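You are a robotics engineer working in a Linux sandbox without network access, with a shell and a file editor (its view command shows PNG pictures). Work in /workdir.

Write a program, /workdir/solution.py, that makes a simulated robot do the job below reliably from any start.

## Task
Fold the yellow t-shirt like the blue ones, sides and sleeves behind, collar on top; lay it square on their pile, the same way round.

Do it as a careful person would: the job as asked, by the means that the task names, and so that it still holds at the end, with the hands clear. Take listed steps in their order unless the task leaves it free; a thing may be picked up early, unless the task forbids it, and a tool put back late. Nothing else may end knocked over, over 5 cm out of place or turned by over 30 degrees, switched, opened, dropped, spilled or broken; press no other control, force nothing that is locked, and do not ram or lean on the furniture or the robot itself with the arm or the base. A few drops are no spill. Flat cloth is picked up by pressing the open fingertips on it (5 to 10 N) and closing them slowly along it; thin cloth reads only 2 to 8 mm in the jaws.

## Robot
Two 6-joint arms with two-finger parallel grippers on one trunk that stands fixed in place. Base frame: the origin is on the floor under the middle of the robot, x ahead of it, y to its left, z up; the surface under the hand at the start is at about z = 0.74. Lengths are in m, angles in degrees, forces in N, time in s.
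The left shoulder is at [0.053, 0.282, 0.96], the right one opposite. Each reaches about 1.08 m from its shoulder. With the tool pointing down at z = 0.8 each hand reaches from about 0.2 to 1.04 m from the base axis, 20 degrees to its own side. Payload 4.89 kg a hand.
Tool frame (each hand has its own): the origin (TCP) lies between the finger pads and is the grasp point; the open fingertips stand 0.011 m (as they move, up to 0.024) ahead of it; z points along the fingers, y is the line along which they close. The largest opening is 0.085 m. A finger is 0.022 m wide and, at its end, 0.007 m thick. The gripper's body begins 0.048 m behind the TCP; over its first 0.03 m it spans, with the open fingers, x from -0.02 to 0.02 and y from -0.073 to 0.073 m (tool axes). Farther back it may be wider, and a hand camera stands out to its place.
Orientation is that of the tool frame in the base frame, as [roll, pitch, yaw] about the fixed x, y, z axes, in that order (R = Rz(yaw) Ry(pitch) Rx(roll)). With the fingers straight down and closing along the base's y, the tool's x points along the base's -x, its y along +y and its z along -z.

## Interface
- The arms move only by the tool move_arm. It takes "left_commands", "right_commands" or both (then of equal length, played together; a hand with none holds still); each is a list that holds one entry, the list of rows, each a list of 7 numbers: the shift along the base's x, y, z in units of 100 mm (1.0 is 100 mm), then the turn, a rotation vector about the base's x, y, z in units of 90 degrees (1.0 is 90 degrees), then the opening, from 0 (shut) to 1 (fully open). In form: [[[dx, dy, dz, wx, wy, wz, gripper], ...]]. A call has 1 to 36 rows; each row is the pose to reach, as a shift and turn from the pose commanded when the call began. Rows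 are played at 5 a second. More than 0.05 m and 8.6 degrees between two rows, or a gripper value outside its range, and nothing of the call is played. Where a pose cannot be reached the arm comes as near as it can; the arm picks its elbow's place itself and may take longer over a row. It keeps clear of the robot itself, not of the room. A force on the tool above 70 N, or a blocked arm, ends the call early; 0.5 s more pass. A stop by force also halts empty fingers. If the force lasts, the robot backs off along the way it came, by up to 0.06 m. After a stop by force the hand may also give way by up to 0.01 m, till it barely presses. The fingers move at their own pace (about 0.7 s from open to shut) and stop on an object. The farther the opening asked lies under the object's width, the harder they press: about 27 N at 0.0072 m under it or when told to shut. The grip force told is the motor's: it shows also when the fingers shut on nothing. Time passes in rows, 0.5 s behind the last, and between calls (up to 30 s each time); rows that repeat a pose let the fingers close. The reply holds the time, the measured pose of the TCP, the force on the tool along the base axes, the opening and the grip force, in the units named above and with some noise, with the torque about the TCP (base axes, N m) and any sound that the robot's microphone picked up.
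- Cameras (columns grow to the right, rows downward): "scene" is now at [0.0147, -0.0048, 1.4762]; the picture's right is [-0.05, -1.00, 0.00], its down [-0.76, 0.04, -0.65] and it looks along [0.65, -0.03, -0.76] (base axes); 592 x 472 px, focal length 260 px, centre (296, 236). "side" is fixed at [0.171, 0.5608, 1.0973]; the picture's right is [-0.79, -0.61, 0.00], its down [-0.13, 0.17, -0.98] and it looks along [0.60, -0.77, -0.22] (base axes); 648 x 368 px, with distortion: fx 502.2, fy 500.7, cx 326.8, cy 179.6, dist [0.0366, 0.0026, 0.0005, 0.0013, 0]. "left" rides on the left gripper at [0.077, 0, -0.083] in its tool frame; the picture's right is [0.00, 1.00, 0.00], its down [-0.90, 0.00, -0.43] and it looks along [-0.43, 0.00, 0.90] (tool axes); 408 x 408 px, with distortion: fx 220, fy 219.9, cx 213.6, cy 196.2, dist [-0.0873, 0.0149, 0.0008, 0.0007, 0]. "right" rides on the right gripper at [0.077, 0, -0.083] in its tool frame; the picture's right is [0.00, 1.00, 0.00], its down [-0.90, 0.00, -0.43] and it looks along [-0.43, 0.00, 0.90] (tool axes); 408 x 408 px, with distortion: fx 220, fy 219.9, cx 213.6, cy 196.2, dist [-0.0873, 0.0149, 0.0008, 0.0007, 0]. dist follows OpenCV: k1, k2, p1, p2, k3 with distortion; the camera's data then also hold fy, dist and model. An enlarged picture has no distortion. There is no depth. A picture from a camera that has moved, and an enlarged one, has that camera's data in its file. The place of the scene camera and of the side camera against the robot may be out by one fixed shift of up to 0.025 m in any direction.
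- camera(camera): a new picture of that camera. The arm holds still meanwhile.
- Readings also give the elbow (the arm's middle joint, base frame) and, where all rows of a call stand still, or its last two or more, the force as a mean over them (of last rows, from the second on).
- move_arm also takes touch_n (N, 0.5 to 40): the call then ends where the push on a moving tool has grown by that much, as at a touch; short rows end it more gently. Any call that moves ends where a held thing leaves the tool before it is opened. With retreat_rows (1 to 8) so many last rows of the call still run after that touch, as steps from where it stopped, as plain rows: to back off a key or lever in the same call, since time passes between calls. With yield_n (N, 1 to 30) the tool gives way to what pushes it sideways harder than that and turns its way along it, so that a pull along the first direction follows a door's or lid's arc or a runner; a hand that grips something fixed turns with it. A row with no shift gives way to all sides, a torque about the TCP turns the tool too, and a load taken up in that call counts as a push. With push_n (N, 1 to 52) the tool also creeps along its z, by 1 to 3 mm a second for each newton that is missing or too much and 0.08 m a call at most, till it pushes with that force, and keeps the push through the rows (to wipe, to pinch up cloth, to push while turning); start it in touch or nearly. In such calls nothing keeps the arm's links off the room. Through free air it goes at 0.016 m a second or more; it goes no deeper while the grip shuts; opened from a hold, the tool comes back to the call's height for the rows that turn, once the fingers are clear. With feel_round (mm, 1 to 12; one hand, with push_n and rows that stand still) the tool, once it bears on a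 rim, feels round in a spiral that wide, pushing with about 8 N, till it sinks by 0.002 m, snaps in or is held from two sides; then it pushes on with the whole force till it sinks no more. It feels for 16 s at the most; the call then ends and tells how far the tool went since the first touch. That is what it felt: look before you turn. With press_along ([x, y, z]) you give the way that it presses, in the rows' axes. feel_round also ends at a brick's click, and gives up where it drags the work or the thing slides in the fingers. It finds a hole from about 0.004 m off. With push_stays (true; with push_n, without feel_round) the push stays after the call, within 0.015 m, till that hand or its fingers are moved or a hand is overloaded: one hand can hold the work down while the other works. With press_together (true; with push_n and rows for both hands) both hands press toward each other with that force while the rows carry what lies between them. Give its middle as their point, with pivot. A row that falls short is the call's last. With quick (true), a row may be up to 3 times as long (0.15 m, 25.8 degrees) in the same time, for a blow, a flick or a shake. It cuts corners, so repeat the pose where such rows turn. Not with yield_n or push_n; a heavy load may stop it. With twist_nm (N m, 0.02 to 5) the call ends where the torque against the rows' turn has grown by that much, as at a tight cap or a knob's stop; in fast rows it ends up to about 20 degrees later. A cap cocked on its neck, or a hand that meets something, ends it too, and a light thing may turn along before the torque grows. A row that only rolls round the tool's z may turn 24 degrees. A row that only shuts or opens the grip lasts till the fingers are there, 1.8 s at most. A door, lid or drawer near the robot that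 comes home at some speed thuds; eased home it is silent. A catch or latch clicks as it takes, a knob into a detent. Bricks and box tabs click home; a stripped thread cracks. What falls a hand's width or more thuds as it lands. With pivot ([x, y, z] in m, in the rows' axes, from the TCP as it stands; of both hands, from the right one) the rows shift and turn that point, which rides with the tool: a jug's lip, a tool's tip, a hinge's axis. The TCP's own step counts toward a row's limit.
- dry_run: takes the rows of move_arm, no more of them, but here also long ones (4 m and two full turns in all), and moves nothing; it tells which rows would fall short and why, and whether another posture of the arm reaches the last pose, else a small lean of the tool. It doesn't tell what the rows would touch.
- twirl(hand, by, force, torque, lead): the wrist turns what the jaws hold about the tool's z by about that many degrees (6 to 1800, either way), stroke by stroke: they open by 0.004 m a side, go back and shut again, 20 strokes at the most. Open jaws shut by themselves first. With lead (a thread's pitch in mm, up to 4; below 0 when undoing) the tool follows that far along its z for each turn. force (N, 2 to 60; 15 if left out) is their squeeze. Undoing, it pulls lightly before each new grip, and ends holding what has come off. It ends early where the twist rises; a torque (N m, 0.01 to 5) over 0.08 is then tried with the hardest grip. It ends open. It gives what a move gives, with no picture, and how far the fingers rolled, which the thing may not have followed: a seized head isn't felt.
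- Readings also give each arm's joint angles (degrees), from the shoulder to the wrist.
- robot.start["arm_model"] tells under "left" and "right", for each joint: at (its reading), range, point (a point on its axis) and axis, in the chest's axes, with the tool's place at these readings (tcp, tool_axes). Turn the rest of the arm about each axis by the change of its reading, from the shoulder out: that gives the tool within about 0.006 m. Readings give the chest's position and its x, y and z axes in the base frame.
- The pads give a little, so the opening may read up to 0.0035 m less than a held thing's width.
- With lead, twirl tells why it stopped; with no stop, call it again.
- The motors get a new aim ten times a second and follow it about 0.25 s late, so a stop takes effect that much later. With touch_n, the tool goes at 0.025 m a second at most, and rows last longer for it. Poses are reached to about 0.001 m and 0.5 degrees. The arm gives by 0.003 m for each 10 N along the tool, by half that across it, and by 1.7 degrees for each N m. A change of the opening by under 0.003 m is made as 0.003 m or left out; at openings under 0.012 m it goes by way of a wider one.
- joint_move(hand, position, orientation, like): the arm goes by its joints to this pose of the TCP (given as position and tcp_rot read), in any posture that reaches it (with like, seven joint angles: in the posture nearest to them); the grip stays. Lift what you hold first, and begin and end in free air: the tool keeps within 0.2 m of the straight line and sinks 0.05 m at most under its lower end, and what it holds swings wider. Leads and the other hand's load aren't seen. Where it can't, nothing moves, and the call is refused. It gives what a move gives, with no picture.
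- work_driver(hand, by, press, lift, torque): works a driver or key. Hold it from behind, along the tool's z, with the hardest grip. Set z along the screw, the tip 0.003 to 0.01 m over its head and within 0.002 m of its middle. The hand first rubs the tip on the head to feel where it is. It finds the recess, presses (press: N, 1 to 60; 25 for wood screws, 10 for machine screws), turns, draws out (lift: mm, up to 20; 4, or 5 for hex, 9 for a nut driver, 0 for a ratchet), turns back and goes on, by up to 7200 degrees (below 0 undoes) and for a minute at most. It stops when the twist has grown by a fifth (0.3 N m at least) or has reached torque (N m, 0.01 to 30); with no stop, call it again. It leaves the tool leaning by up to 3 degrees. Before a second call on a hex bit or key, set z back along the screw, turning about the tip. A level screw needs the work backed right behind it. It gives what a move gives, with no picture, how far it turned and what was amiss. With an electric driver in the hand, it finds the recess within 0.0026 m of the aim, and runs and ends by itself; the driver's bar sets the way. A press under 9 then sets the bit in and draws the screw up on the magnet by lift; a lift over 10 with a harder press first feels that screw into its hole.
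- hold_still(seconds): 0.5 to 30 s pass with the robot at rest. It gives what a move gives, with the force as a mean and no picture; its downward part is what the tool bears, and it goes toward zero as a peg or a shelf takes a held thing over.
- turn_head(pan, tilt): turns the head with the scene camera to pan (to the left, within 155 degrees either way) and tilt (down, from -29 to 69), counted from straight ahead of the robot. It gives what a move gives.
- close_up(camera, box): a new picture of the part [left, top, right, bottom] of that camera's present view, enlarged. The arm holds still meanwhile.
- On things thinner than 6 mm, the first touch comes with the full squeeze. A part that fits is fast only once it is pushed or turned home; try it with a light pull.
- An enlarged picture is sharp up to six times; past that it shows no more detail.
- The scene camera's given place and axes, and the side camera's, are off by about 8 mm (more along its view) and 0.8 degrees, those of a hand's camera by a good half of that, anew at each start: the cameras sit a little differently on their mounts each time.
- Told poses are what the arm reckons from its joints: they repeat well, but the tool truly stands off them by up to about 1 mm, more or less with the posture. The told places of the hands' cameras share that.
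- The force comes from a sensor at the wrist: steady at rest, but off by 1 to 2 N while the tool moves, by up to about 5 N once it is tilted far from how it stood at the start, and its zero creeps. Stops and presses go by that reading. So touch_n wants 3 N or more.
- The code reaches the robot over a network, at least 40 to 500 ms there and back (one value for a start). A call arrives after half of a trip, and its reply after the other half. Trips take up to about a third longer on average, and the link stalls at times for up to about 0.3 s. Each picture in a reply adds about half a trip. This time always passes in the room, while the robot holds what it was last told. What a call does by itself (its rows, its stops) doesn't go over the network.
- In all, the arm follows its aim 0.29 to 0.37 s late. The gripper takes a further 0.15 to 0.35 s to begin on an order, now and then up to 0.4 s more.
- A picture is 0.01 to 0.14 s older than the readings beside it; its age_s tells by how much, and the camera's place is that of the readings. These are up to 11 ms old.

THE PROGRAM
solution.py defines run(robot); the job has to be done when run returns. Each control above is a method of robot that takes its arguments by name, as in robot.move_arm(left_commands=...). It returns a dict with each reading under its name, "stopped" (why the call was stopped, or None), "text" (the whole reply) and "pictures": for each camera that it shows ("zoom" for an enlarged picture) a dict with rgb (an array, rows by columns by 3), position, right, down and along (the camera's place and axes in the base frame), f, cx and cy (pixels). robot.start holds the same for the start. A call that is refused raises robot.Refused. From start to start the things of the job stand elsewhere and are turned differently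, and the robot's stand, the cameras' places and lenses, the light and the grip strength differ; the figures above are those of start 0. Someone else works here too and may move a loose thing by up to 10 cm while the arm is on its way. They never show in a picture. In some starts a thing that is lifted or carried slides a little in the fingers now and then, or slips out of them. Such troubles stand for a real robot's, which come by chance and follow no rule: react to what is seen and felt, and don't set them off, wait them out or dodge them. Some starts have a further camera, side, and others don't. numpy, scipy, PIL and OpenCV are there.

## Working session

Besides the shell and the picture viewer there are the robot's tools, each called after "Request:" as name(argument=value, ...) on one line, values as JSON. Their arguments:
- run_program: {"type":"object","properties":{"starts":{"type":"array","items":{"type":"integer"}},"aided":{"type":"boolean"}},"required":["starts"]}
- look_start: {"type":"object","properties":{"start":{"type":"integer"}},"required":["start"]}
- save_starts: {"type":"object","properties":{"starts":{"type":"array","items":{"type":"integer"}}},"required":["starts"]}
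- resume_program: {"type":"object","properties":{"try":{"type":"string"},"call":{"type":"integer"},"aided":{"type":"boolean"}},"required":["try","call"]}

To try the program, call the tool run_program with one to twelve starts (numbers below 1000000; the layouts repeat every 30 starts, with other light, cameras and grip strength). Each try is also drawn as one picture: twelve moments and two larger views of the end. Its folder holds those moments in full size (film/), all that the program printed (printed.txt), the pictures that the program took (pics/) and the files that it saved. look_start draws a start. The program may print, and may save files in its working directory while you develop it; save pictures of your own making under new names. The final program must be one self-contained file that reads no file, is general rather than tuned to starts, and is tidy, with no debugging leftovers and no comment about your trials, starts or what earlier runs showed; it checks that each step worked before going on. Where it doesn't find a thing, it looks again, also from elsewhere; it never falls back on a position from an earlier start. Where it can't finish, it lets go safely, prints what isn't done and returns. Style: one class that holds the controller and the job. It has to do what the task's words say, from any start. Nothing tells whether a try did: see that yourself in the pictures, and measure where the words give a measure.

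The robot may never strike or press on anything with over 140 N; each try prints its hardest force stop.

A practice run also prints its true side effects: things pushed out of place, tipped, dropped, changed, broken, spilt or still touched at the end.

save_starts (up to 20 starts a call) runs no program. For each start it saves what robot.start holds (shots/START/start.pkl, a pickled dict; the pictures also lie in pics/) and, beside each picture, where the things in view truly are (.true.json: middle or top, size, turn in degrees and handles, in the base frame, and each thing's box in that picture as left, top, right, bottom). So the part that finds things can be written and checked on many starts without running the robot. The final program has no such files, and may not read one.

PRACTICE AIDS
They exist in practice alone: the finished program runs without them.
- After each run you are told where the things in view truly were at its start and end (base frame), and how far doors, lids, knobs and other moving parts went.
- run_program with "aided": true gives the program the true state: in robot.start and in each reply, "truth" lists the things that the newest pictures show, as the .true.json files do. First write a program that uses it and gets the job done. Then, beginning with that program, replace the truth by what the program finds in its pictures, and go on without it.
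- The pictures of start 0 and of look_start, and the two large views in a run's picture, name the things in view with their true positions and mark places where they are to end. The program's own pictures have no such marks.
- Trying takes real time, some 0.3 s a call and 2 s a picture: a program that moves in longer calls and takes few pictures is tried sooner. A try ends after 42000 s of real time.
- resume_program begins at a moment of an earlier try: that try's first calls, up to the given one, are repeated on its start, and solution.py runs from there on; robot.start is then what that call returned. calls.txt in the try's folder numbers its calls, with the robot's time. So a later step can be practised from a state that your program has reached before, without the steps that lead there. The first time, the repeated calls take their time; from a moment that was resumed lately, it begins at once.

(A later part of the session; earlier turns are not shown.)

```bash
cd /workdir; ls; ls runs | tail -20; cat dev/main.py
```

```text
dev
pics
runs
shots
solution.py
start0
011_start53
011_start58
012_start34
012_start35
012_start36
012_start37
012_start39
012_start40
012_start41
012_start43
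012_start48
012_start49
012_start53
012_start58
013_start0
013_start1
013_start2
013_start3
013_start4
013_start5
"""Fold the yellow t-shirt like the blue ones and lay it on their pile.

The shirt lies face down. Both sides are folded onto its back and the hem is brought up to the collar. The packet is
turned round on the table, picked up by its fold and laid over onto the pile, so that the collar comes out on top.
"""
from itertools import product
from types import SimpleNamespace

import cv2
import numpy as np
from scipy.optimize import least_squares
from scipy.spatial import cKDTree
from scipy.spatial.transform import Rotation

AHEAD, LEFT, UP = np.eye(3)
DOWN = np.diag([-1.0, 1.0, -1.0])   # tool axes with the fingers down and the camera toward the robot
HANDS = {'left': 1, 'right': -1}
TABLE = 0.74
TIP = 0.024                         # shut fingertips ahead of the TCP
JAWS = 0.085
ROWS = 36
TRIES = 4


def unit(vector):
    return vector / np.linalg.norm(vector)


def turn(axis, degrees):
    return Rotation.from_rotvec(unit(axis) * np.radians(degrees)).as_matrix()


def heading(direction):
    return np.degrees(np.arctan2(direction[1], direction[0]))


def at_height(point, z):
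    return np.array([point[0], point[1], z])


class ShirtFolder:
    """Controller and job.

    A pose is (fingertip point, tool axes, opening in m), a path is a list of poses, and a grip is the pose for a
    pinch with the outward direction of the edge to be pinched. An outline is an array of points in the base frame.
    """

    HEM_ALLOWANCE = 0.006           # a fold's loop takes up cloth, so its hinge lies this far outside its edge
    SLEEVE_ALLOWANCE = 0.014
    HALF_ALLOWANCE = 0.018
    CUFF = 0.6                      # where the cuff is pinched, from its lower to its upper corner
    SIDE_TILT = 30
    OVERSHOOT = 0.01
    HANG_PITCH = 40
    PITCH_COST = 0.25

    def __init__(self, robot):
        self.robot = robot
        self.state = robot.start
        self.arms = robot.start['arm_model']
        self.scene = robot.start['pictures']['scene']
        self.errors = {'scene': np.zeros(6), 'right': np.zeros(6)}
        self.opening = {hand: JAWS for hand in HANDS}
        tip, axes, _ = self.pose('right')
        self.lens = (np.array(robot.start['pictures']['right']['position']) - tip) @ axes
        self.shirt = self.packet = self.pile = None

    # ---------------------------------------------------------------- moving

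    def pose(self, hand):
        axes = Rotation.from_euler('xyz', self.state[hand + '_tcp_rot'], degrees=True).as_matrix()
        return np.array(self.state[hand + '_position']) + TIP * axes[:, 2], axes, self.opening[hand]

    def commands(self, paths):
        commands = {}
        for hand, path in paths.items():
            tip0, axes0, _ = self.pose(hand)
            commands[hand + '_commands'] = [[
                [*(10 * (tip - tip0 - TIP * (axes - axes0)[:, 2])).tolist(),
                 *(Rotation.from_matrix(axes @ axes0.T).as_rotvec() / (np.pi / 2)).tolist(),
                 float(opening / JAWS)] for tip, axes, opening in path]]
        return commands

    def play(self, paths, **options):
        """Play paths of equal length; tell whether the hands got to their ends."""
        for first in range(0, max(map(len, paths.values())), ROWS):
            part = {hand: path[first:first + ROWS] for hand, path in paths.items()}
            self.state = self.robot.move_arm(**self.commands(part), **options)
            if self.state['stopped'] or any('out of reach' in key for key in self.state):
                self.opening.update({hand: min(JAWS, max(0, self.state[hand + '_grip_width']))
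                                     for hand, path in part.items() if path[0][2] or path[-1][2]})
                return False
            self.opening.update({hand: path[-1][2] for hand, path in part.items()})
        return True

    def go(self, goals, rows=1):
        """Move straight to the goal poses. Turns are reckoned from DOWN, which keeps the wrists off their ends."""
        ends = {hand: [np.array([*tip, *Rotation.from_matrix(axes @ DOWN).as_rotvec(), opening])
                       for tip, axes, opening in (self.pose(hand), goal)] for hand, goal in goals.items()}
        for start, end in ends.values():
            rows = max(rows, int(np.linalg.norm((end - start)[:3]) / 0.044) + 1,
                       int(np.degrees(np.linalg.norm((end - start)[3:6])) / 8) + 1)
        return self.play({hand: [(row[:3], Rotation.from_rotvec(row[3:6]).as_matrix() @ DOWN, row[6])
                                 for row in np.linspace(start, end, rows + 1)[1:]]
                          for hand, (start, end) in ends.items()})

    def aside(self, hand, place):
        """A pose high up beside a place, out of the way of the other hand and of the scene camera."""
        side = HANDS[hand]
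        return np.array([0.52, side * max(side * place[1] + 0.36, 0.3), TABLE + 0.2]), DOWN, self.opening[hand]

    def park(self, place):
        self.go({hand: self.aside(hand, place) for hand in HANDS})

    def slack(self, hand, tip, axes):
        """How far the arm is from being stretched out, with the fingertips at this pose."""
        chest = np.array(self.state['chest position'])
        points, arm = np.array(self.arms[hand]['point']), self.arms[hand]
        across, pointing = np.array(arm['axis'][1]), np.array(arm['tool_axes'][2])
        length = lambda a, b: np.linalg.norm(np.cross(points[b] - points[a], across))
        wrist = tip - chest - points[0] - axes[:, 2] * (TIP + (np.array(arm['tcp']) - points[5]) @ pointing)
        offset = np.clip((points[5] - points[0]) @ across / np.linalg.norm(wrist[:2]), -1, 1)
        plane = turn(UP, heading(wrist) - np.degrees(np.arcsin(offset)))[:, 1]
        joint = wrist - unit(np.cross(axes[:, 2], plane)) * np.linalg.norm(
            np.cross(points[6] - points[5], pointing))
        return length(1, 3) + length(3, 4) - np.linalg.norm(np.cross(joint, plane))

    def feasible(self, grips, paths):
        """Whether the hands can come down to their grips, follow their paths and let go."""
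        whole = {hand: [(tip + 0.06 * UP, axes, 0), (tip, axes, 0)] + paths[hand] + self.release(paths[hand][-1])
                 for hand, ((tip, axes, _), _) in grips.items()}
        if min(self.slack(hand, tip, axes) for hand in whole for tip, axes, _ in whole[hand]) < 0.008:
            return False
        step = max(map(len, whole.values())) // (ROWS - 3) + 1
        thinned = {hand: path[:2] + path[2:-1:step] + path[-1:] for hand, path in whole.items()}
        return 'every row is in reach' in self.robot.dry_run(**self.commands(thinned))['text']

    # ---------------------------------------------------------------- seeing

    def camera(self, name, picture, error=None):
        """Place, axes, lens matrix and distortion of a picture's camera, corrected for how it sits on its mount."""
        error = self.errors[name] if error is None else error
        axes = np.column_stack([picture['right'], picture['down'], picture['along']])
        lens = np.array([[picture['f'], 0, picture['cx']], [0, picture.get('fy', picture['f']), picture['cy']],
                         [0, 0, 1]], float)
        return (picture['position'] + axes @ error[:3], axes @ Rotation.from_rotvec(error[3:]).as_matrix(), lens,
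                np.array(picture.get('dist', np.zeros(5)), float))

    def ground(self, name, picture, pixels, z, error=None):
        """The points at height z that the pixels show."""
        place, axes, lens, distortion = self.camera(name, picture, error)
        flat = cv2.undistortPoints(pixels.reshape(-1, 1, 2), lens, distortion).reshape(-1, 2)
        rays = np.column_stack([flat, np.ones(len(flat))]) @ axes.T
        return place + rays * ((z - place[2]) / np.minimum(rays[:, 2:], -0.05))

    @staticmethod
    def contour(picture, colour):
        """The pixels round the main patch of the yellow or the blue cloth, or None."""
        logs = np.log(cv2.GaussianBlur(picture['rgb'], (3, 3), 0) + 10.0)
        tint = logs[..., :2] - logs[..., 1:]
        grey = (np.abs(tint).max(axis=2) < 0.15) & (logs[..., 1] > np.log(80))
        if grey.any():
            tint -= np.median(tint[grey], axis=0)
        strength = tint @ {'yellow': (-1.6, 1.6), 'blue': (1.0, -3.3)}[colour]
        mask = cv2.morphologyEx(np.uint8(strength > 0.55), cv2.MORPH_OPEN, np.ones((3, 3), np.uint8))
        count, labels = cv2.connectedComponents(mask)
        cores = np.bincount(labels[(strength > 0.75) & (mask > 0)], minlength=count)
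        if cores.max() < 300:
            return None
        patch = cv2.dilate(np.uint8(labels == cores.argmax()), np.ones((3, 3), np.uint8)) & (strength > 0.25)
        contours, _ = cv2.findContours(patch, cv2.RETR_EXTERNAL, cv2.CHAIN_APPROX_NONE)
        return cv2.blur(max(contours, key=len).reshape(-1, 2).astype(float), (1, 3)) + 0.5

    @staticmethod
    def unhidden(picture, pixels):
        """Which pixels of a contour lie neither at the picture's border nor at a finger."""
        hidden = np.uint8(picture['rgb'].max(axis=2) < 45)
        hidden = cv2.morphologyEx(hidden, cv2.MORPH_OPEN, np.ones((7, 7), np.uint8))
        hidden[[0, -1]] = hidden[:, [0, -1]] = 1
        return cv2.dilate(hidden, np.ones((9, 9), np.uint8))[pixels[:, 1].astype(int), pixels[:, 0].astype(int)] == 0

    @staticmethod
    def middle(outline):
        return (outline.min(axis=0) + outline.max(axis=0)) / 2

    def zoom(self, place, size):
        """An enlarged scene picture of so wide a field round a place."""
        origin, axes, lens, _ = self.camera('scene', self.scene)
        seen = lens @ ((place - origin) @ axes)
        frame = np.array(self.scene['rgb'].shape[1::-1])
        half = frame / 2 * min(1, size * lens[0, 0] / seen[2] / frame[0])
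        centre = np.clip(seen[:2] / seen[2], half, frame - half)
        box = [int(edge) for edge in (*(centre - half), *(centre + half))]
        return self.robot.close_up(camera='scene', box=box)['pictures']['zoom']

    def peer(self, place, yaw=90):
        """A picture from the right hand's camera, held straight above a place or as near to that as it gets."""
        axes = turn(UP, yaw) @ DOWN @ turn(LEFT, 10)
        tip = at_height(place, TABLE + 0.39) - axes @ self.lens
        while self.slack('right', tip, axes) < 0.02:
            tip += 0.01 * unit(self.aside('right', 0 * UP)[0] - tip)
        self.go({'left': self.aside('left', tip), 'right': (tip, axes, JAWS)})
        self.state = self.robot.hold_still(seconds=0.5)
        return self.robot.camera(camera='right')['pictures']['right']

    def find(self, colour):
        """The rough place of the shirt or the pile: by the scene camera, else from above."""
        for spot in (None, None, (0.6, 0.0), (0.6, -0.35), (0.6, 0.25)):
            name = 'right' if spot else 'scene'
            picture = self.peer(spot) if spot else self.robot.camera(camera='scene')['pictures']['scene']
            pixels = self.contour(picture, colour)
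            if pixels is not None:
                place = self.middle(self.ground(name, picture, pixels, TABLE))
                if 0.25 < place[0] < 1.1 and abs(place[1]) < 0.8:
                    return place
            if not spot:
                self.park(0 * UP)
        raise RuntimeError(f'no {colour} shirt is to be seen')

    def from_ahead(self, place):
        """The yellow shirt's outline on the table, with the scene picture and the pixels that it comes from."""
        for _ in range(TRIES):
            self.park(place)
            picture = self.zoom(place, 0.85)
            pixels = self.contour(picture, 'yellow')
            if pixels is not None and self.unhidden(picture, pixels).mean() > 0.98:
                return self.ground('scene', picture, pixels, TABLE + 0.002), picture, pixels
            place = self.find('yellow')
        raise RuntimeError('the yellow shirt cannot be seen whole')

    def from_above(self, colour, place, z):
        """The outline of something folded, whose edges lie at about height z."""
        for attempt in range(TRIES):
            picture = self.peer(place)
            pixels = self.contour(picture, colour)
            if pixels is None:
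                place = self.find(colour)
                continue
            outline = self.ground('right', picture, pixels, z)
            off = np.linalg.norm((self.middle(outline) - place)[:2])
            if off < 0.04 and (self.unhidden(picture, pixels).mean() > 0.95 or attempt):
                return outline
            place = self.middle(outline)
        raise RuntimeError(f'the {colour} shirt cannot be seen whole')

    def moved(self, colour, outline, top):
        """Whether the scene camera shows that cloth outside the space over its outline, up to height top."""
        picture = self.zoom(self.middle(outline), 0.85)
        pixels = self.contour(picture, colour)
        if pixels is None:
            return False
        polygon = np.float32(outline[:, :2])
        if colour == 'blue' or top > TABLE + 0.02:
            polygon = cv2.convexHull(polygon)
        inside = [[cv2.pointPolygonTest(polygon, (float(x), float(y)), True)
                   for x, y, _ in self.ground('scene', picture, pixels[::4], z)] for z in np.linspace(TABLE, top, 5)]
        return np.mean(np.max(inside, axis=0) < -0.009) > 0.08

    def calibrate(self):
        """Find how the two cameras sit on their mounts, from views of the flat shirt that have to agree."""
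        for _ in range(TRIES):
            outline, picture, pixels = self.from_ahead(self.find('yellow'))
            views = []
            for yaw, shift in ((-90, (-0.02, 0.06, 0)), (0, (-0.08, 0, 0)), (90, (-0.12, 0.04, 0)),
                               (90, (0.02, -0.12, 0))):
                view = self.peer(self.middle(outline) + shift, yaw)
                seen = self.contour(view, 'yellow')
                if seen is not None:
                    seen = seen[self.unhidden(view, seen)][::4]
                    views += [(view, seen)] if len(seen) else []

            def misfit(errors, scale):
                reference = self.ground('scene', picture, pixels, TABLE + 0.002, errors[:6])
                normals = np.cross(np.roll(reference, 4, axis=0) - np.roll(reference, -4, axis=0), UP)
                normals /= np.linalg.norm(normals, axis=1, keepdims=True) + 1e-9
                points = np.vstack([self.ground('right', *view, TABLE + 0.002, errors[6:]) for view in views])
                nearest = cKDTree(reference).query(points)[1]
                gaps = np.sum((points - reference[nearest]) * normals[nearest], axis=1)
                spread = np.repeat([0.02, 0.015, 0.005, 0.008], 3)
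                return np.r_[np.arctan(gaps / scale) * scale, 0.002 * errors / spread]
< truncated lines 308-454 >
...e line, and on the way may drag all the cloth outward."""
        radius, path = (start - hinge) @ out, []
        for t in np.linspace(0, 1, rows + 1)[1:]:
            late = max(0, (t - 0.3) / 0.7)
            tip = (start + out * (radius * (np.cos(np.pi * t) - 1) + 0.004 * t + drag * min(1, t / 0.35))
                   + UP * (height * radius * np.sin(np.pi * t) + land * t))
            path.append((tip, turn(LEFT, -pitch * late) @ turn(np.cross(out, UP), tilt * late) @ axes, 0))
        return path + path[-1:]

    def lay(self, paths, opening=0.026):
        """Follow the paths with the cloth in hand and let go. A hand that still holds after a slip lays it back."""
        starts = {hand: self.pose(hand) for hand in paths}
        if not self.play(paths) and any(map(self.holding, paths)):
            hand = max(paths, key=self.holding)
            done = int(np.argmin([np.linalg.norm(tip - self.pose(hand)[0]) for tip, _, _ in paths[hand]]))
            self.go({hand: path[done] for hand, path in paths.items()})
            self.play({hand: path[done::-1] + [starts[hand]] for hand, path in paths.items()})
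        self.let_go(paths, opening)

    # ---------------------------------------------------------------- the job

    def survey(self):
        """Measure the pile, by sight and by a light touch on its top, and then the shirt."""
        self.calibrate()
        for _ in range(TRIES):
            self.measure_pile(self.find('blue'), TABLE + 0.04)
            tip, axes = at_height(self.pile.centre, TABLE + 0.11), self.pose('right')[1] @ turn(LEFT, -10)
            self.go({'right': (tip, axes, 0)})
            self.play({'right': [(tip - 0.003 * row * UP, axes, 0) for row in range(1, ROWS + 1)]}, touch_n=3)
            top = self.pose('right')[0][2]
            self.go({'right': (tip, axes, 0)})
            if top > TABLE + 0.008:
                self.measure_pile(self.pile.centre, top)
                return self.measure_shirt(self.from_ahead(self.find('yellow'))[0])
        raise RuntimeError('the top of the pile cannot be felt')

    def track_shirt(self):
        """Look at the shirt and, until it is a strip, follow its frame by the side that is folded last."""
        shirt = self.shirt
        axis = turn(UP, shirt.yaw)[:, 0]
        outline = self.from_ahead(shirt.origin + axis * shirt.length / 2)[0]
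        strip = self.oblong(outline, axis)
        if strip.span < self.pile.width + 0.04:
            shirt.origin, shirt.yaw = strip.centre - strip.axis * shirt.length / 2, heading(strip.axis)
        else:
            origin, yaw, misfit = self.align(shirt.shape[shirt.shape[:, 1] > -0.05], outline, shirt.origin, shirt.yaw)
            if misfit < 0.003:
                shirt.origin, shirt.yaw = origin, yaw
        return outline

    def fold_side(self, side):
        """Fold one side with its sleeve onto the back: one hand at the hem's corner, the other at the cuff."""
        shirt, half = self.shirt, self.pile.width / 2
        far, near = ('left', 'right') if side > 0 else ('right', 'left')
        hem = np.array([0, side * (half + self.HEM_ALLOWANCE), 0])
        line = np.array([shirt.cuffs[side][0], side * (half + self.SLEEVE_ALLOWANCE), 0]) - hem
        for _ in range(TRIES):
            outline = self.track_shirt()
            frame = turn(UP, shirt.yaw)
            hinge, out = shirt.origin + frame @ hem, frame @ unit(np.cross(UP, line)) * side
            if np.max((outline - hinge) @ out) < 0.025:
                return
            edges = {near: np.array([0.027, side * shirt.width / 2, 0]), far: shirt.cuffs[side]}
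            edges = {hand: shirt.origin + frame @ edge for hand, edge in edges.items()}
            grips = {hand: self.grip(edge, out, -AHEAD) for hand, edge in edges.items()
                     if np.linalg.norm(outline - edge, axis=1).min() < 0.015}
            if not grips:
                break

            def paths(starts, drag, pitch):
                return {hand: self.arc(starts[hand], axes, out, hinge, 14, 0.8, 0.0135 + 0.0015 * side,
                                       self.SIDE_TILT, pitch, drag) for hand, ((_, axes, _), _) in grips.items()}

            ways = sorted(product(np.arange(0, 0.15, 0.01), (0, 8, 16)), key=lambda way: way[0] / 0.01 + way[1] / 8)
            way = self.choose(grips, paths, ways)
            if self.pinch(grips, outline, 0.004 if side < 0 else 0.01):
                self.lay(paths({hand: self.pose(hand)[0] for hand in grips}, *way))
        raise RuntimeError(f'the {far} side of the shirt did not fold')

    def choose(self, grips, paths, ways):
        """The first of the ways (further arguments of paths) that the arms can follow from their grips."""
        starts = {hand: self.shut(grip) for hand, grip in grips.items()}
        for way in ways:
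            if self.feasible(grips, paths(starts, *way)):
                return way
        raise RuntimeError('the arms cannot reach far enough')

    def fold_half(self):
        """Bring the hem up to the collar, after drawing the shirt as near as the arms need it."""
        axis = turn(UP, self.shirt.yaw)[:, 0]
        place = self.shirt.origin + axis * self.shirt.length / 2
        for _ in range(TRIES):
            self.measure_packet(place, axis)
            strip = self.packet
            place, axis = strip.centre, strip.axis
            if strip.length < self.pile.length + 0.025:
                return
            if strip.length < self.shirt.length - 0.04:
                break
            grips = {hand: self.grip(self.edge(strip, -axis, -side * (strip.width / 2 - 0.026)), -axis,
                                     side * strip.across, lean=4) for hand, side in HANDS.items()}
            hinge = place + axis * (strip.length / 2 - self.pile.length - self.HALF_ALLOWANCE)

            def paths(starts, drag):
                pulls = np.linspace(0, drag, int(np.ceil(drag / 0.03)) + 1)[1:]
                return {hand: [(starts[hand] - axis * pull + UP * min(0.015, pull / 4), axes, 0) for pull in pulls]
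                        + self.arc(starts[hand] - axis * drag, axes, -axis, hinge - axis * drag, 18, 0.7, 0.022, 30)
                        for hand, ((_, axes, _), _) in grips.items()}

            drag, = self.choose(grips, paths, product(np.arange(0, 0.3, 0.01)))
            if self.pinch(grips, strip.outline, 0.025):
                self.lay(paths({hand: self.pose(hand)[0] for hand in grips}, drag))
                place = hinge + axis * (self.pile.length / 2 - drag)
        raise RuntimeError('the shirt did not fold in half')

    def turn_packet(self):
        """Spin the packet on the table under two fingertips, until its fold points the way of the pile's collars."""
        for _ in range(TRIES):
            packet = self.packet
            angle = (heading(self.pile.axis) - heading(-packet.axis) + 90) % 360 - 90
            if abs(angle) < 15:
                return
            axes = turn(UP, heading(packet.axis)) @ DOWN
            axes = min((turn(UP, quarter) @ axes for quarter in (-90, 90)),
                       key=lambda axes: Rotation.from_matrix(turn(UP, angle / 2) @ axes @ DOWN).magnitude())
            axis = packet.axis
            if (self.press({'right': (packet.centre - 0.02 * axis, axes, JAWS)}, 0.006, 5)
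                    and not self.moved('yellow', packet.outline, TABLE + 0.045)):
                arm = self.pose('right')[0] - packet.centre
                for spins in np.split(np.linspace(0, angle, 29)[1:], 2):
                    z = self.pose('right')[0][2]
                    self.play({'right': [(at_height(packet.centre + turn(UP, spin) @ arm, z), turn(UP, spin) @ axes,
                                          JAWS) for spin in spins]}, push_n=5)
                axis = turn(UP, angle) @ axis
            tip, axes, _ = self.pose('right')
            self.go({'right': (tip + 0.08 * UP, axes, JAWS)}, 3)
            self.measure_packet(packet.centre, axis)
        raise RuntimeError('the folded shirt did not turn round')

    def carry_grips(self):
        """Grips on the packet's fold. The hand that has to reach across to the pile leans that way as it needs to."""
        packet, pile, grips = self.packet, self.pile, {}
        for hand, side in HANDS.items():
            edge = self.edge(packet, -packet.axis, side * (packet.width / 2 - 0.024))
            (tip, axes, opening), out = self.grip(edge, -packet.axis, -side * packet.across, 0.03, 0.055, 8)
            end = at_height(pile.centre - 0.09 * pile.axis + 0.065 * side * pile.across, pile.top)
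            for lean in range(0, 15, 2):
                leaning = turn(out, -side * lean) @ axes
                if self.slack(hand, end, turn(pile.across, -45) @ leaning) > 0.04:
                    break
            grips[hand] = (tip, leaning, opening), out
        return grips

    def carry_paths(self, grips, starts, pitch, roll, tilt):
        """Paths that lift the packet by its fold, hang it over the pile's far edge and lay it down toward the near one.

        They come in two parts, up to the hang and from there. Both tools point ahead by pitch while the packet hangs.
        The one on the pile's side ends at tilt; the other also points sideways by roll for a while, to reach across.
        """
        packet, pile = self.packet, self.pile
        out = -packet.axis
        fold = np.mean([self.edge(packet, out, side * 0.065) for side in HANDS.values()], axis=0)
        start = np.mean(list(starts.values()), axis=0)
        start -= packet.across * ((start - fold) @ packet.across)
        inset = (fold - start) @ out
        hang = packet.length - inset
        swing = (heading(pile.axis) - heading(out) + 180) % 360 - 180
        lifted = at_height(start - out * 0.7 * hang, pile.top + hang + 0.025)
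        over = at_height(pile.centre + pile.axis * (packet.length / 2 + self.OVERSHOOT), lifted[2])
        landed = over - 0.045 * UP - 0.005 * pile.axis
        end = at_height(pile.centre - pile.axis * (packet.length / 2 - inset), pile.top + 0.012)

        # Each key holds the point between the hands and how far the way over and the laying have got.
        def steps(rows):
            return np.linspace(0, 1, rows + 1)[1:]

        there = [(start + (lifted - start) * (t ** 1.5, t ** 1.5, t), 0, 0) for t in steps(12)]
        there += [(lifted + (over - lifted) * (t + np.sin(np.pi * t / 2) ** 2) / 2, t, 0)
                  for t in steps(int(np.linalg.norm(over - lifted) / 0.03) + 5)]
        down = [(over + (landed - over) * t, 1, 0) for t in steps(2)]
        down += [(landed + (end - landed) * (t, t, t ** 1.15), 1, t) for t in steps(14)]

        def pose(hand, point, gone, laid):
            (_, axes, _), _ = grips[hand]
            across = HANDS[hand] * pile.centre[1] < 0
            ahead = pitch * gone * (1 - laid) + (45 if across else tilt) * laid
            sideways = -HANDS[hand] * roll * across * gone * (1 - laid)
            swung = turn(UP, swing * gone)
            return (point + swung @ packet.across * ((starts[hand] - start) @ packet.across),
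                    swung @ turn(packet.across, ahead) @ turn(out, sideways) @ axes, 0)

        return [{hand: [pose(hand, *key) for key in keys] for hand in grips} for keys in (there, down)]

    def follow_pile(self):
        """Update the pile's place from the scene camera, for when it is moved while both hands are full."""
        pile = self.pile
        picture = self.zoom(pile.centre, 0.85)
        pixels = self.contour(picture, 'blue')
        eye = self.camera('scene', picture)[0]
        rim = pile.outline[::4] * (1, 1, 0) + (pile.top - 0.008) * UP
        foot = eye + (rim * (1, 1, 0) + TABLE * UP - eye) * (eye[2] - rim[0, 2]) / (eye[2] - TABLE)
        hull = cv2.convexHull(np.float32(np.vstack([rim, foot])[:, :2]))[:, 0]
        model = np.vstack([np.linspace(a, b, int(np.linalg.norm(b - a) / 0.004) + 1, endpoint=False)
                           for a, b in zip(hull, np.roll(hull, -1, axis=0))])
        model = np.column_stack([model - pile.centre[:2], np.zeros(len(model))])
        centre, yaw, misfit = self.align(model, self.ground('scene', picture, pixels, rim[0, 2]), pile.centre, 0)
        if misfit < 0.006:
            self.pile = self.oblong((pile.outline - pile.centre) @ turn(UP, yaw).T + centre, turn(UP, yaw) @ pile.axis)
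            self.pile.top = pile.top

    def stack(self):
        """Carry the packet over to the pile and lay it there, collar up."""
        for _ in range(TRIES):
            self.measure_pile(self.pile.centre, self.pile.top)
            self.turn_packet()
            packet, grips = self.packet, self.carry_grips()

            def whole(starts, *way):
                there, down = self.carry_paths(grips, starts, *way)
                return {hand: there[hand] + down[hand] for hand in grips}

            ways = sorted(product(self.HANG_PITCH + np.array([0, 15, 30, -15]), range(0, 45, 5), (35, 25, 15, 5)),
                          key=lambda way: way[1] + abs(way[0] - self.HANG_PITCH) * self.PITCH_COST - way[2] / 2)
            way = self.choose(grips, whole, ways)
            if self.pinch(grips, packet.outline, 0.045):
                starts = {hand: self.pose(hand)[0] for hand in grips}
                there, down = self.carry_paths(grips, starts, *way)
                if self.play(there):
                    if self.moved('blue', self.pile.outline, self.pile.top):
                        self.follow_pile()
                        down = self.carry_paths(grips, starts, *way)[1]
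                        self.go({hand: path[0] for hand, path in down.items()}, 6)
                    self.play(down)
                    return self.let_go(grips, 0.034)
                self.let_go(grips)
            self.measure_packet(packet.centre, packet.axis)
        raise RuntimeError('the folded shirt could not be picked up')

    def check(self):
        """Compare the shirt on top with the pile under it."""
        pile = self.pile
        shirt = self.oblong(self.from_above('yellow', pile.centre, pile.top + 0.01), pile.axis)
        off = max(np.max(shirt.outline @ out) - np.max(pile.outline @ out) for out in
                  (pile.axis, -pile.axis, pile.across, -pile.across))
        size = max(abs(shirt.length - pile.length), abs(shirt.width - pile.width))
        if max(off, size) > 0.025:
            raise RuntimeError(f'the shirt lies on the pile, but {max(off, size):.3f} m off its edges or size')

    def work(self):
        try:
            self.survey()
            self.fold_side(-1)
            self.fold_side(1)
            self.fold_half()
            self.stack()
            self.check()
            print('The yellow shirt lies folded on the pile.')
        except (RuntimeError, self.robot.Refused) as trouble:
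            print('Not done:', trouble)
        self.park(0 * UP)


def run(robot):
    ShirtFolder(robot).work()
```

```bash
cd /workdir; cat dev/e7.py; cat dev/lay.py; cat dev/var.py; cat dev/build.sh; head -3 runs/013_start0/res.txt; wc -l runs/013_start*/res.txt
```

```text
import json
def run(robot):
    f=ShirtFolder(robot); key=round(robot.start['right_position'][0],3)
    piles=[(0.497,-0.484,-6),(0.553,-0.51,0),(0.507,-0.428,-1),(0.56,-0.492,7),(0.646,-0.466,0),(0.539,-0.294,6)]
    px,py,yaw=piles[KEYS.index(key)]
    f.park(0*UP)
    pu=turn(UP,yaw)[:,0]; v=np.cross(UP,pu); out=open('res.txt','w')
    for ll,lt,rl,rt in product((0,10,20),(20,35,50,65),(0,10,20),(-5,10,25,40)):
        c=np.array([px,py,0.794])-pu*0.09
        def ax(side,lean,tilt):
            x=side*v; return turn(v,-tilt)@turn(pu,-side*lean)@np.column_stack([x,np.cross(x,UP),-UP])
        L=ax(1,ll,lt); R=ax(-1,rl,rt)
        P={'left':[(c+v*0.068+pu*0.1+UP*0.1,L,0)],'right':[(c-v*0.15+pu*0.1+UP*0.1,R,0)]}
        for k in range(17):
            P['left'].append((c+v*0.068,L,0)); P['right'].append((c+v*(-0.068-0.08+0.01*k),R,0))
        t=robot.dry_run(**f.commands(P))['text']
        print(json.dumps([px,py,yaw,ll,lt,rl,rt,f.slack('left',c+v*0.068,L),t]),file=out)
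    out.close()
LAY=[([0.459, -0.031, 0.74], 1.1, [0.623, -0.402, 0.771], -90.0), ([0.417, -0.055, 0.74], -2.0, [0.599, -0.444, 0.771], -83.0), ([0.424, -0.061, 0.74], 1.9, [0.518, -0.435, 0.771], -90.0), ([0.466, 0.073, 0.74], 6.5, [0.591, -0.302, 0.771], -90.0), ([0.477, -0.084, 0.74], 0.8, [0.553, -0.51, 0.771], -90.0), ([0.488, 0.107, 0.74], -3.2, [0.539, -0.294, 0.771], -84.0), ([0.486, 0.086, 0.74], 4.9, [0.612, -0.283, 0.771], -80.0), ([0.473, 0.069, 0.74], -0.3, [0.705, -0.352, 0.771], -94.0), ([0.423, -0.048, 0.74], 0.9, [0.579, -0.456, 0.771], -88.0), ([0.374, -0.034, 0.74], -4.0, [0.507, -0.428, 0.771], -91.0), ([0.407, -0.13, 0.74], 6.5, [0.547, -0.491, 0.771], -83.0), ([0.439, 0.1, 0.74], 1.8, [0.595, -0.292, 0.771], -82.0), ([0.412, -0.007, 0.74], -1.0, [0.628, -0.397, 0.771], -95.0), ([0.481, -0.116, 0.74], 4.5, [0.585, -0.471, 0.771], -88.0), ([0.42, 0.002, 0.74], -1.6, [0.563, -0.36, 0.771], -89.0), ([0.417, -0.014, 0.74], 1.4, [0.611, -0.4, 0.771], -92.0), ([0.461, -0.006, 0.74], -0.7, [0.545, -0.353, 0.771], -94.0), ([0.382, -0.032, 0.74], -5.4, [0.5, -0.422, 0.771], -84.0), ([0.447, 0.049, 0.74], 0.3, [0.582, -0.336, 0.771], -88.0), ([0.37, -0.082, 0.74], 3.6, [0.646, -0.466, 0.771], -90.0), ([0.45, -0.092, 0.74], -4.4, [0.541, -0.473, 0.771], -91.0), ([0.457, -0.048, 0.74], 0.1, [0.562, -0.422, 0.771], -77.0), ([0.408, -0.035, 0.74], -0.6, [0.543, -0.438, 0.771], -88.0), ([0.464, -0.107, 0.74], 0.5, [0.56, -0.492, 0.771], -83.0), ([0.431, -0.047, 0.74], -4.4, [0.543, -0.452, 0.771], -95.0), ([0.417, -0.038, 0.74], -5.4, [0.604, -0.447, 0.771], -91.0), ([0.431, 0.002, 0.74], 0.9, [0.543, -0.388, 0.771], -87.0), ([0.462, 0.081, 0.74], 2.2, [0.674, -0.304, 0.771], -92.0), ([0.442, -0.074, 0.74], -7.2, [0.497, -0.484, 0.771], -96.0), ([0.408, -0.03, 0.74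], 2.2, [0.535, -0.366, 0.771], -90.0)]
MODE='all'
VAR={4:{},19:dict(CUFF=0.5),23:dict(PITCH_COST=1,SLEEVE_ALLOWANCE=0.02),13:dict(PITCH_COST=1,CUFF=0.9,SIDE_TILT=35),7:dict(SLEEVE_ALLOWANCE=0.02,OVERSHOOT=0),
5:dict(SLEEVE_ALLOWANCE=0.02,CUFF=0.9,HANG_PITCH=25),6:dict(CUFF=0.9,SIDE_TILT=35,OVERSHOOT=0.02),28:dict(CUFF=0.5,SIDE_TILT=20),10:dict(SIDE_TILT=40,HEM_ALLOWANCE=0.009),
9:dict(CUFF=0.4,SLEEVE_ALLOWANCE=0.017),11:dict(HANG_PITCH=25,OVERSHOOT=0.02,SIDE_TILT=40),18:dict(OVERSHOOT=0,HEM_ALLOWANCE=0.009,SLEEVE_ALLOWANCE=0.017)}
#!/bin/bash
cd /workdir; cat dev/main.py dev/hooks.py dev/lay.py dev/var.py > solution.py
[0.497, -0.484, -6, 0, 20, 0, -5, 0.06374870262199983, "left hand would fall short: row 2, 3, 4, 5, 6, 7, 8 (row 2: the arm would meet the other arm; short by 0.021 m and 0.0 degrees; another posture of the arm reaches the last pose)\nright hand would fall short: row 2 (row 2: the arm would meet the other arm; short by 0.006 m and 0.0 degrees; another posture of the arm reaches the last pose)"]
[0.497, -0.484, -6, 0, 20, 0, 10, 0.06374870262199983, "left hand would fall short: row 2, 3 (row 2: the arm would meet the other arm; short by 0.025 m and 0.0 degrees; another posture of the arm reaches the last pose)\nright hand would fall short: row 2, 3 (row 2: the arm would meet the other arm; short by 0.016 m and 0.0 degrees; another posture of the arm reaches the last pose)"]
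[0.497, -0.484, -6, 0, 20, 0, 25, 0.06374870262199983, "left hand would fall short: row 2, 3, 4 (row 2: the arm would meet the other arm; short by 0.029 m and 0.0 degrees; another posture of the arm reaches the last pose)\nright hand would fall short: row 3, 4, 15, 16, 17, 18 (row 3: the arm would meet the other arm; short by 0.004 m and 0.0 degrees; another posture of the arm reaches the last pose)"]
   144 runs/013_start0/res.txt
   144 runs/013_start1/res.txt
   144 runs/013_start2/res.txt
   144 runs/013_start3/res.txt
   144 runs/013_start4/res.txt
   144 runs/013_start5/res.txt
   864 total
```

```bash
cd /workdir; sed -n 305,458p dev/main.py
```

```text
            best = least_squares(gaps, best, loss='cauchy', f_scale=scale, x_scale=(0.01, 0.01, 2)).x
        return at_height(best, origin[2]), best[2], np.median(gaps(best))

    @staticmethod
    def oblong(outline, axis):
        """Centre, axis, length and width of an oblong outline whose axis lies near the given one."""
        for _ in range(4):
            across = np.cross(UP, axis)
            u, v = outline @ axis, outline @ across
            stations = u.min() + np.ptp(u) * np.linspace(0.15, 0.85, 15)
            bands = [v[np.argsort(np.abs(u - station))[:max(8, len(u) // 40)]] for station in stations]
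            left, right = np.array([band.max() for band in bands]), np.array([band.min() for band in bands])
            centre = axis * (u.min() + u.max()) / 2 + across * np.mean(left + right) / 2
            axis = unit(axis + across * np.polyfit(stations, (left + right) / 2, 1)[0])
        return SimpleNamespace(outline=outline, centre=at_height(centre, TABLE), axis=axis, length=np.ptp(u),
                               across=np.cross(UP, axis), width=np.mean(left - right), span=np.ptp(v))

    @staticmethod
    def edge(box, out, offset):
        """The point of an oblong's end that faces out, so far to the left of its middle as seen along out."""
        across = np.cross(UP, out)
        points = box.outline - box.centre
        band = np.abs(points @ across - offset) < 0.01
        if not band.any():
            raise RuntimeError('the cloth is out of shape')
        return box.centre + across * offset + out * np.percentile(points[band & (points @ out > 0)] @ out, 70)

    def measure_shirt(self, outline):
        """Frame (middle of the hem, yaw toward the collar), shape and sizes of the shirt as it lies flat."""
        points = (outline - self.middle(outline))[::3]
        moments = cv2.moments(np.float32(points[:, :2] * 1000))
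        centre = np.array([moments['m10'], moments['m01'], 0]) / moments['m00'] / 1000
        tree = cKDTree(points - centre)
        mirrors = {yaw: turn(UP, 2 * yaw) @ np.diag([1, -1, 1]) for yaw in range(-90, 90, 2)}
        yaw = min(mirrors, key=lambda yaw: tree.query(tree.data @ mirrors[yaw].T)[0].mean())
        u, v, _ = (tree.data @ turn(UP, yaw)).T
        axis = turn(UP, yaw)[:, 0] * np.sign(u[np.abs(v).argmax()])
        u = outline @ axis
        body = self.oblong(outline[u < u.min() + 0.5 * np.ptp(u)], axis)
        origin, yaw = self.edge(body, -body.axis, 0), heading(body.axis)
        shape = (outline - origin) @ turn(UP, yaw) * (1, 1, 0)
        cuffs = {}
        for side in HANDS.values():
            sleeve = shape[side * shape[:, 1] > body.width / 2 + 0.015]
            if len(sleeve) < 20:
                raise RuntimeError('the yellow shirt does not lie spread out')
            lower, upper = sleeve[sleeve[:, 0].argmin()], sleeve[(side * sleeve[:, 1]).argmax()]
            cuffs[side] = lower + self.CUFF * (upper - lower)
        self.shirt = SimpleNamespace(origin=origin, yaw=yaw, shape=shape, cuffs=cuffs, width=body.width,
                                     length=shape[:, 0].max())

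    def measure_pile(self, place, top):
        """The pile as an oblong whose axis points to the collars, told by the notch of the neck."""
        outline = self.from_above('blue', place, top - 0.008)
        corners = cv2.boxPoints(cv2.minAreaRect(np.float32(outline[:, :2])))
        pile = self.oblong(outline, unit(at_height(max(np.diff(corners[:3], axis=0), key=np.linalg.norm), 0)))

        def notch(out):
            sides = [self.edge(pile, out, offset * pile.width) for offset in (-0.26, 0.26)]
            return (np.mean(sides, axis=0) - self.edge(pile, out, 0)) @ out

        self.pile = self.oblong(outline, max(pile.axis, -pile.axis, key=notch))
        self.pile.top = top

    def measure_packet(self, place, axis):
        self.packet = self.oblong(self.from_above('yellow', place, TABLE + 0.01), axis)

    # ---------------------------------------------------------------- handling cloth

    @staticmethod
    def grip(edge, out, camera, inset=0.025, opening=0.04, lean=3):
        """A grip across an edge: one finger on the cloth, the other, a little lower, on the table beside it."""
        along = np.cross(UP, out)
        x = along * np.sign(along @ camera)
        axes = turn(along, lean) @ np.column_stack([x, np.cross(x, UP), -UP])
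        return (at_height(edge, TABLE) + out * (opening / 2 - inset), axes, opening), out

    @staticmethod
    def shut(grip):
        """Where the fingertips of a grip will be once they have closed."""
        (tip, _, opening), out = grip
        return tip - out * (opening / 2 - 0.002) + 0.003 * UP

    @staticmethod
    def release(pose, opening=0.026):
        """A path that opens the jaws a little, draws them off the cloth and lifts them."""
        tip, axes, _ = pose
        return [(tip - axes[:, 2] * back + UP * rise, axes, opening)
                for back, rise in ((0, 0), (0, 0), (0.007, 0.01), (0.012, 0.028), (0.012, 0.052))]

    def let_go(self, hands, opening=0.026):
        self.play({hand: self.release(self.pose(hand), opening) for hand in hands})

    def holding(self, hand):
        return self.opening[hand] == 0 and self.state[hand + '_grip_width'] > 0.0008

    def press(self, poses, clearance, force):
        """Come down from above to a clearance over the poses and creep on until the fingertips press."""
        for height, rows in ((0.07, 1), (clearance, 3)):
            if not self.go({hand: (tip + height * UP, axes, opening)
                            for hand, (tip, axes, opening) in poses.items()}, rows):
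                return False
        for _ in range(6):
            self.play({hand: [self.pose(hand)] * 3 for hand in poses}, push_n=force)
            if min(self.state[hand + '_ft_force'][2] for hand in poses) > 2.5:
                return True
        return False

    def pinch(self, grips, outline, thickness):
        """Take hold of the cloth at the grips, unless it has been moved; the finger on the cloth stays in place."""
        if (self.press({hand: pose for hand, (pose, _) in grips.items()}, max(0.003, 0.3 * thickness), 7)
                and not self.moved('yellow', outline, TABLE + thickness)):
            self.play({hand: [(self.pose(hand)[0] - out * (opening - max(gap, 0.004)) / 2, axes, gap)
                              for gap in (*np.arange(opening - 0.006, 0.011, -0.006), 0, 0)]
                       for hand, ((_, axes, opening), out) in grips.items()}, push_n=7)
            if all(map(self.holding, grips)):
                return True
        self.let_go(grips, 0.04)
        return False

    @staticmethod
    def arc(start, axes, out, hinge, rows, height, land, tilt, pitch=0, drag=0):
        """A path that lays a pinched edge over a hinge line, and on the way may drag all the cloth outward."""
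        radius, path = (start - hinge) @ out, []
        for t in np.linspace(0, 1, rows + 1)[1:]:
            late = max(0, (t - 0.3) / 0.7)
            tip = (start + out * (radius * (np.cos(np.pi * t) - 1) + 0.004 * t + drag * min(1, t / 0.35))
                   + UP * (height * radius * np.sin(np.pi * t) + land * t))
            path.append((tip, turn(LEFT, -pitch * late) @ turn(np.cross(out, UP), tilt * late) @ axes, 0))
        return path + path[-1:]

    def lay(self, paths, opening=0.026):
        """Follow the paths with the cloth in hand and let go. A hand that still holds after a slip lays it back."""
        starts = {hand: self.pose(hand) for hand in paths}
        if not self.play(paths) and any(map(self.holding, paths)):
            hand = max(paths, key=self.holding)
            done = int(np.argmin([np.linalg.norm(tip - self.pose(hand)[0]) for tip, _, _ in paths[hand]]))
            self.go({hand: path[done] for hand, path in paths.items()})
            self.play({hand: path[done::-1] + [starts[hand]] for hand, path in paths.items()})
        self.let_go(paths, opening)

    # ---------------------------------------------------------------- the job

    def survey(self):
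        """Measure the pile, by sight and by a light touch on its top, and then the shirt."""
        self.calibrate()
        for _ in range(TRIES):
            self.measure_pile(self.find('blue'), TABLE + 0.04)
            tip, axes = at_height(self.pile.centre, TABLE + 0.11), self.pose('right')[1] @ turn(LEFT, -10)
            self.go({'right': (tip, axes, 0)})
            self.play({'right': [(tip - 0.003 * row * UP, axes, 0) for row in range(1, ROWS + 1)]}, touch_n=3)
            top = self.pose('right')[0][2]
            self.go({'right': (tip, axes, 0)})
            if top > TABLE + 0.008:
```

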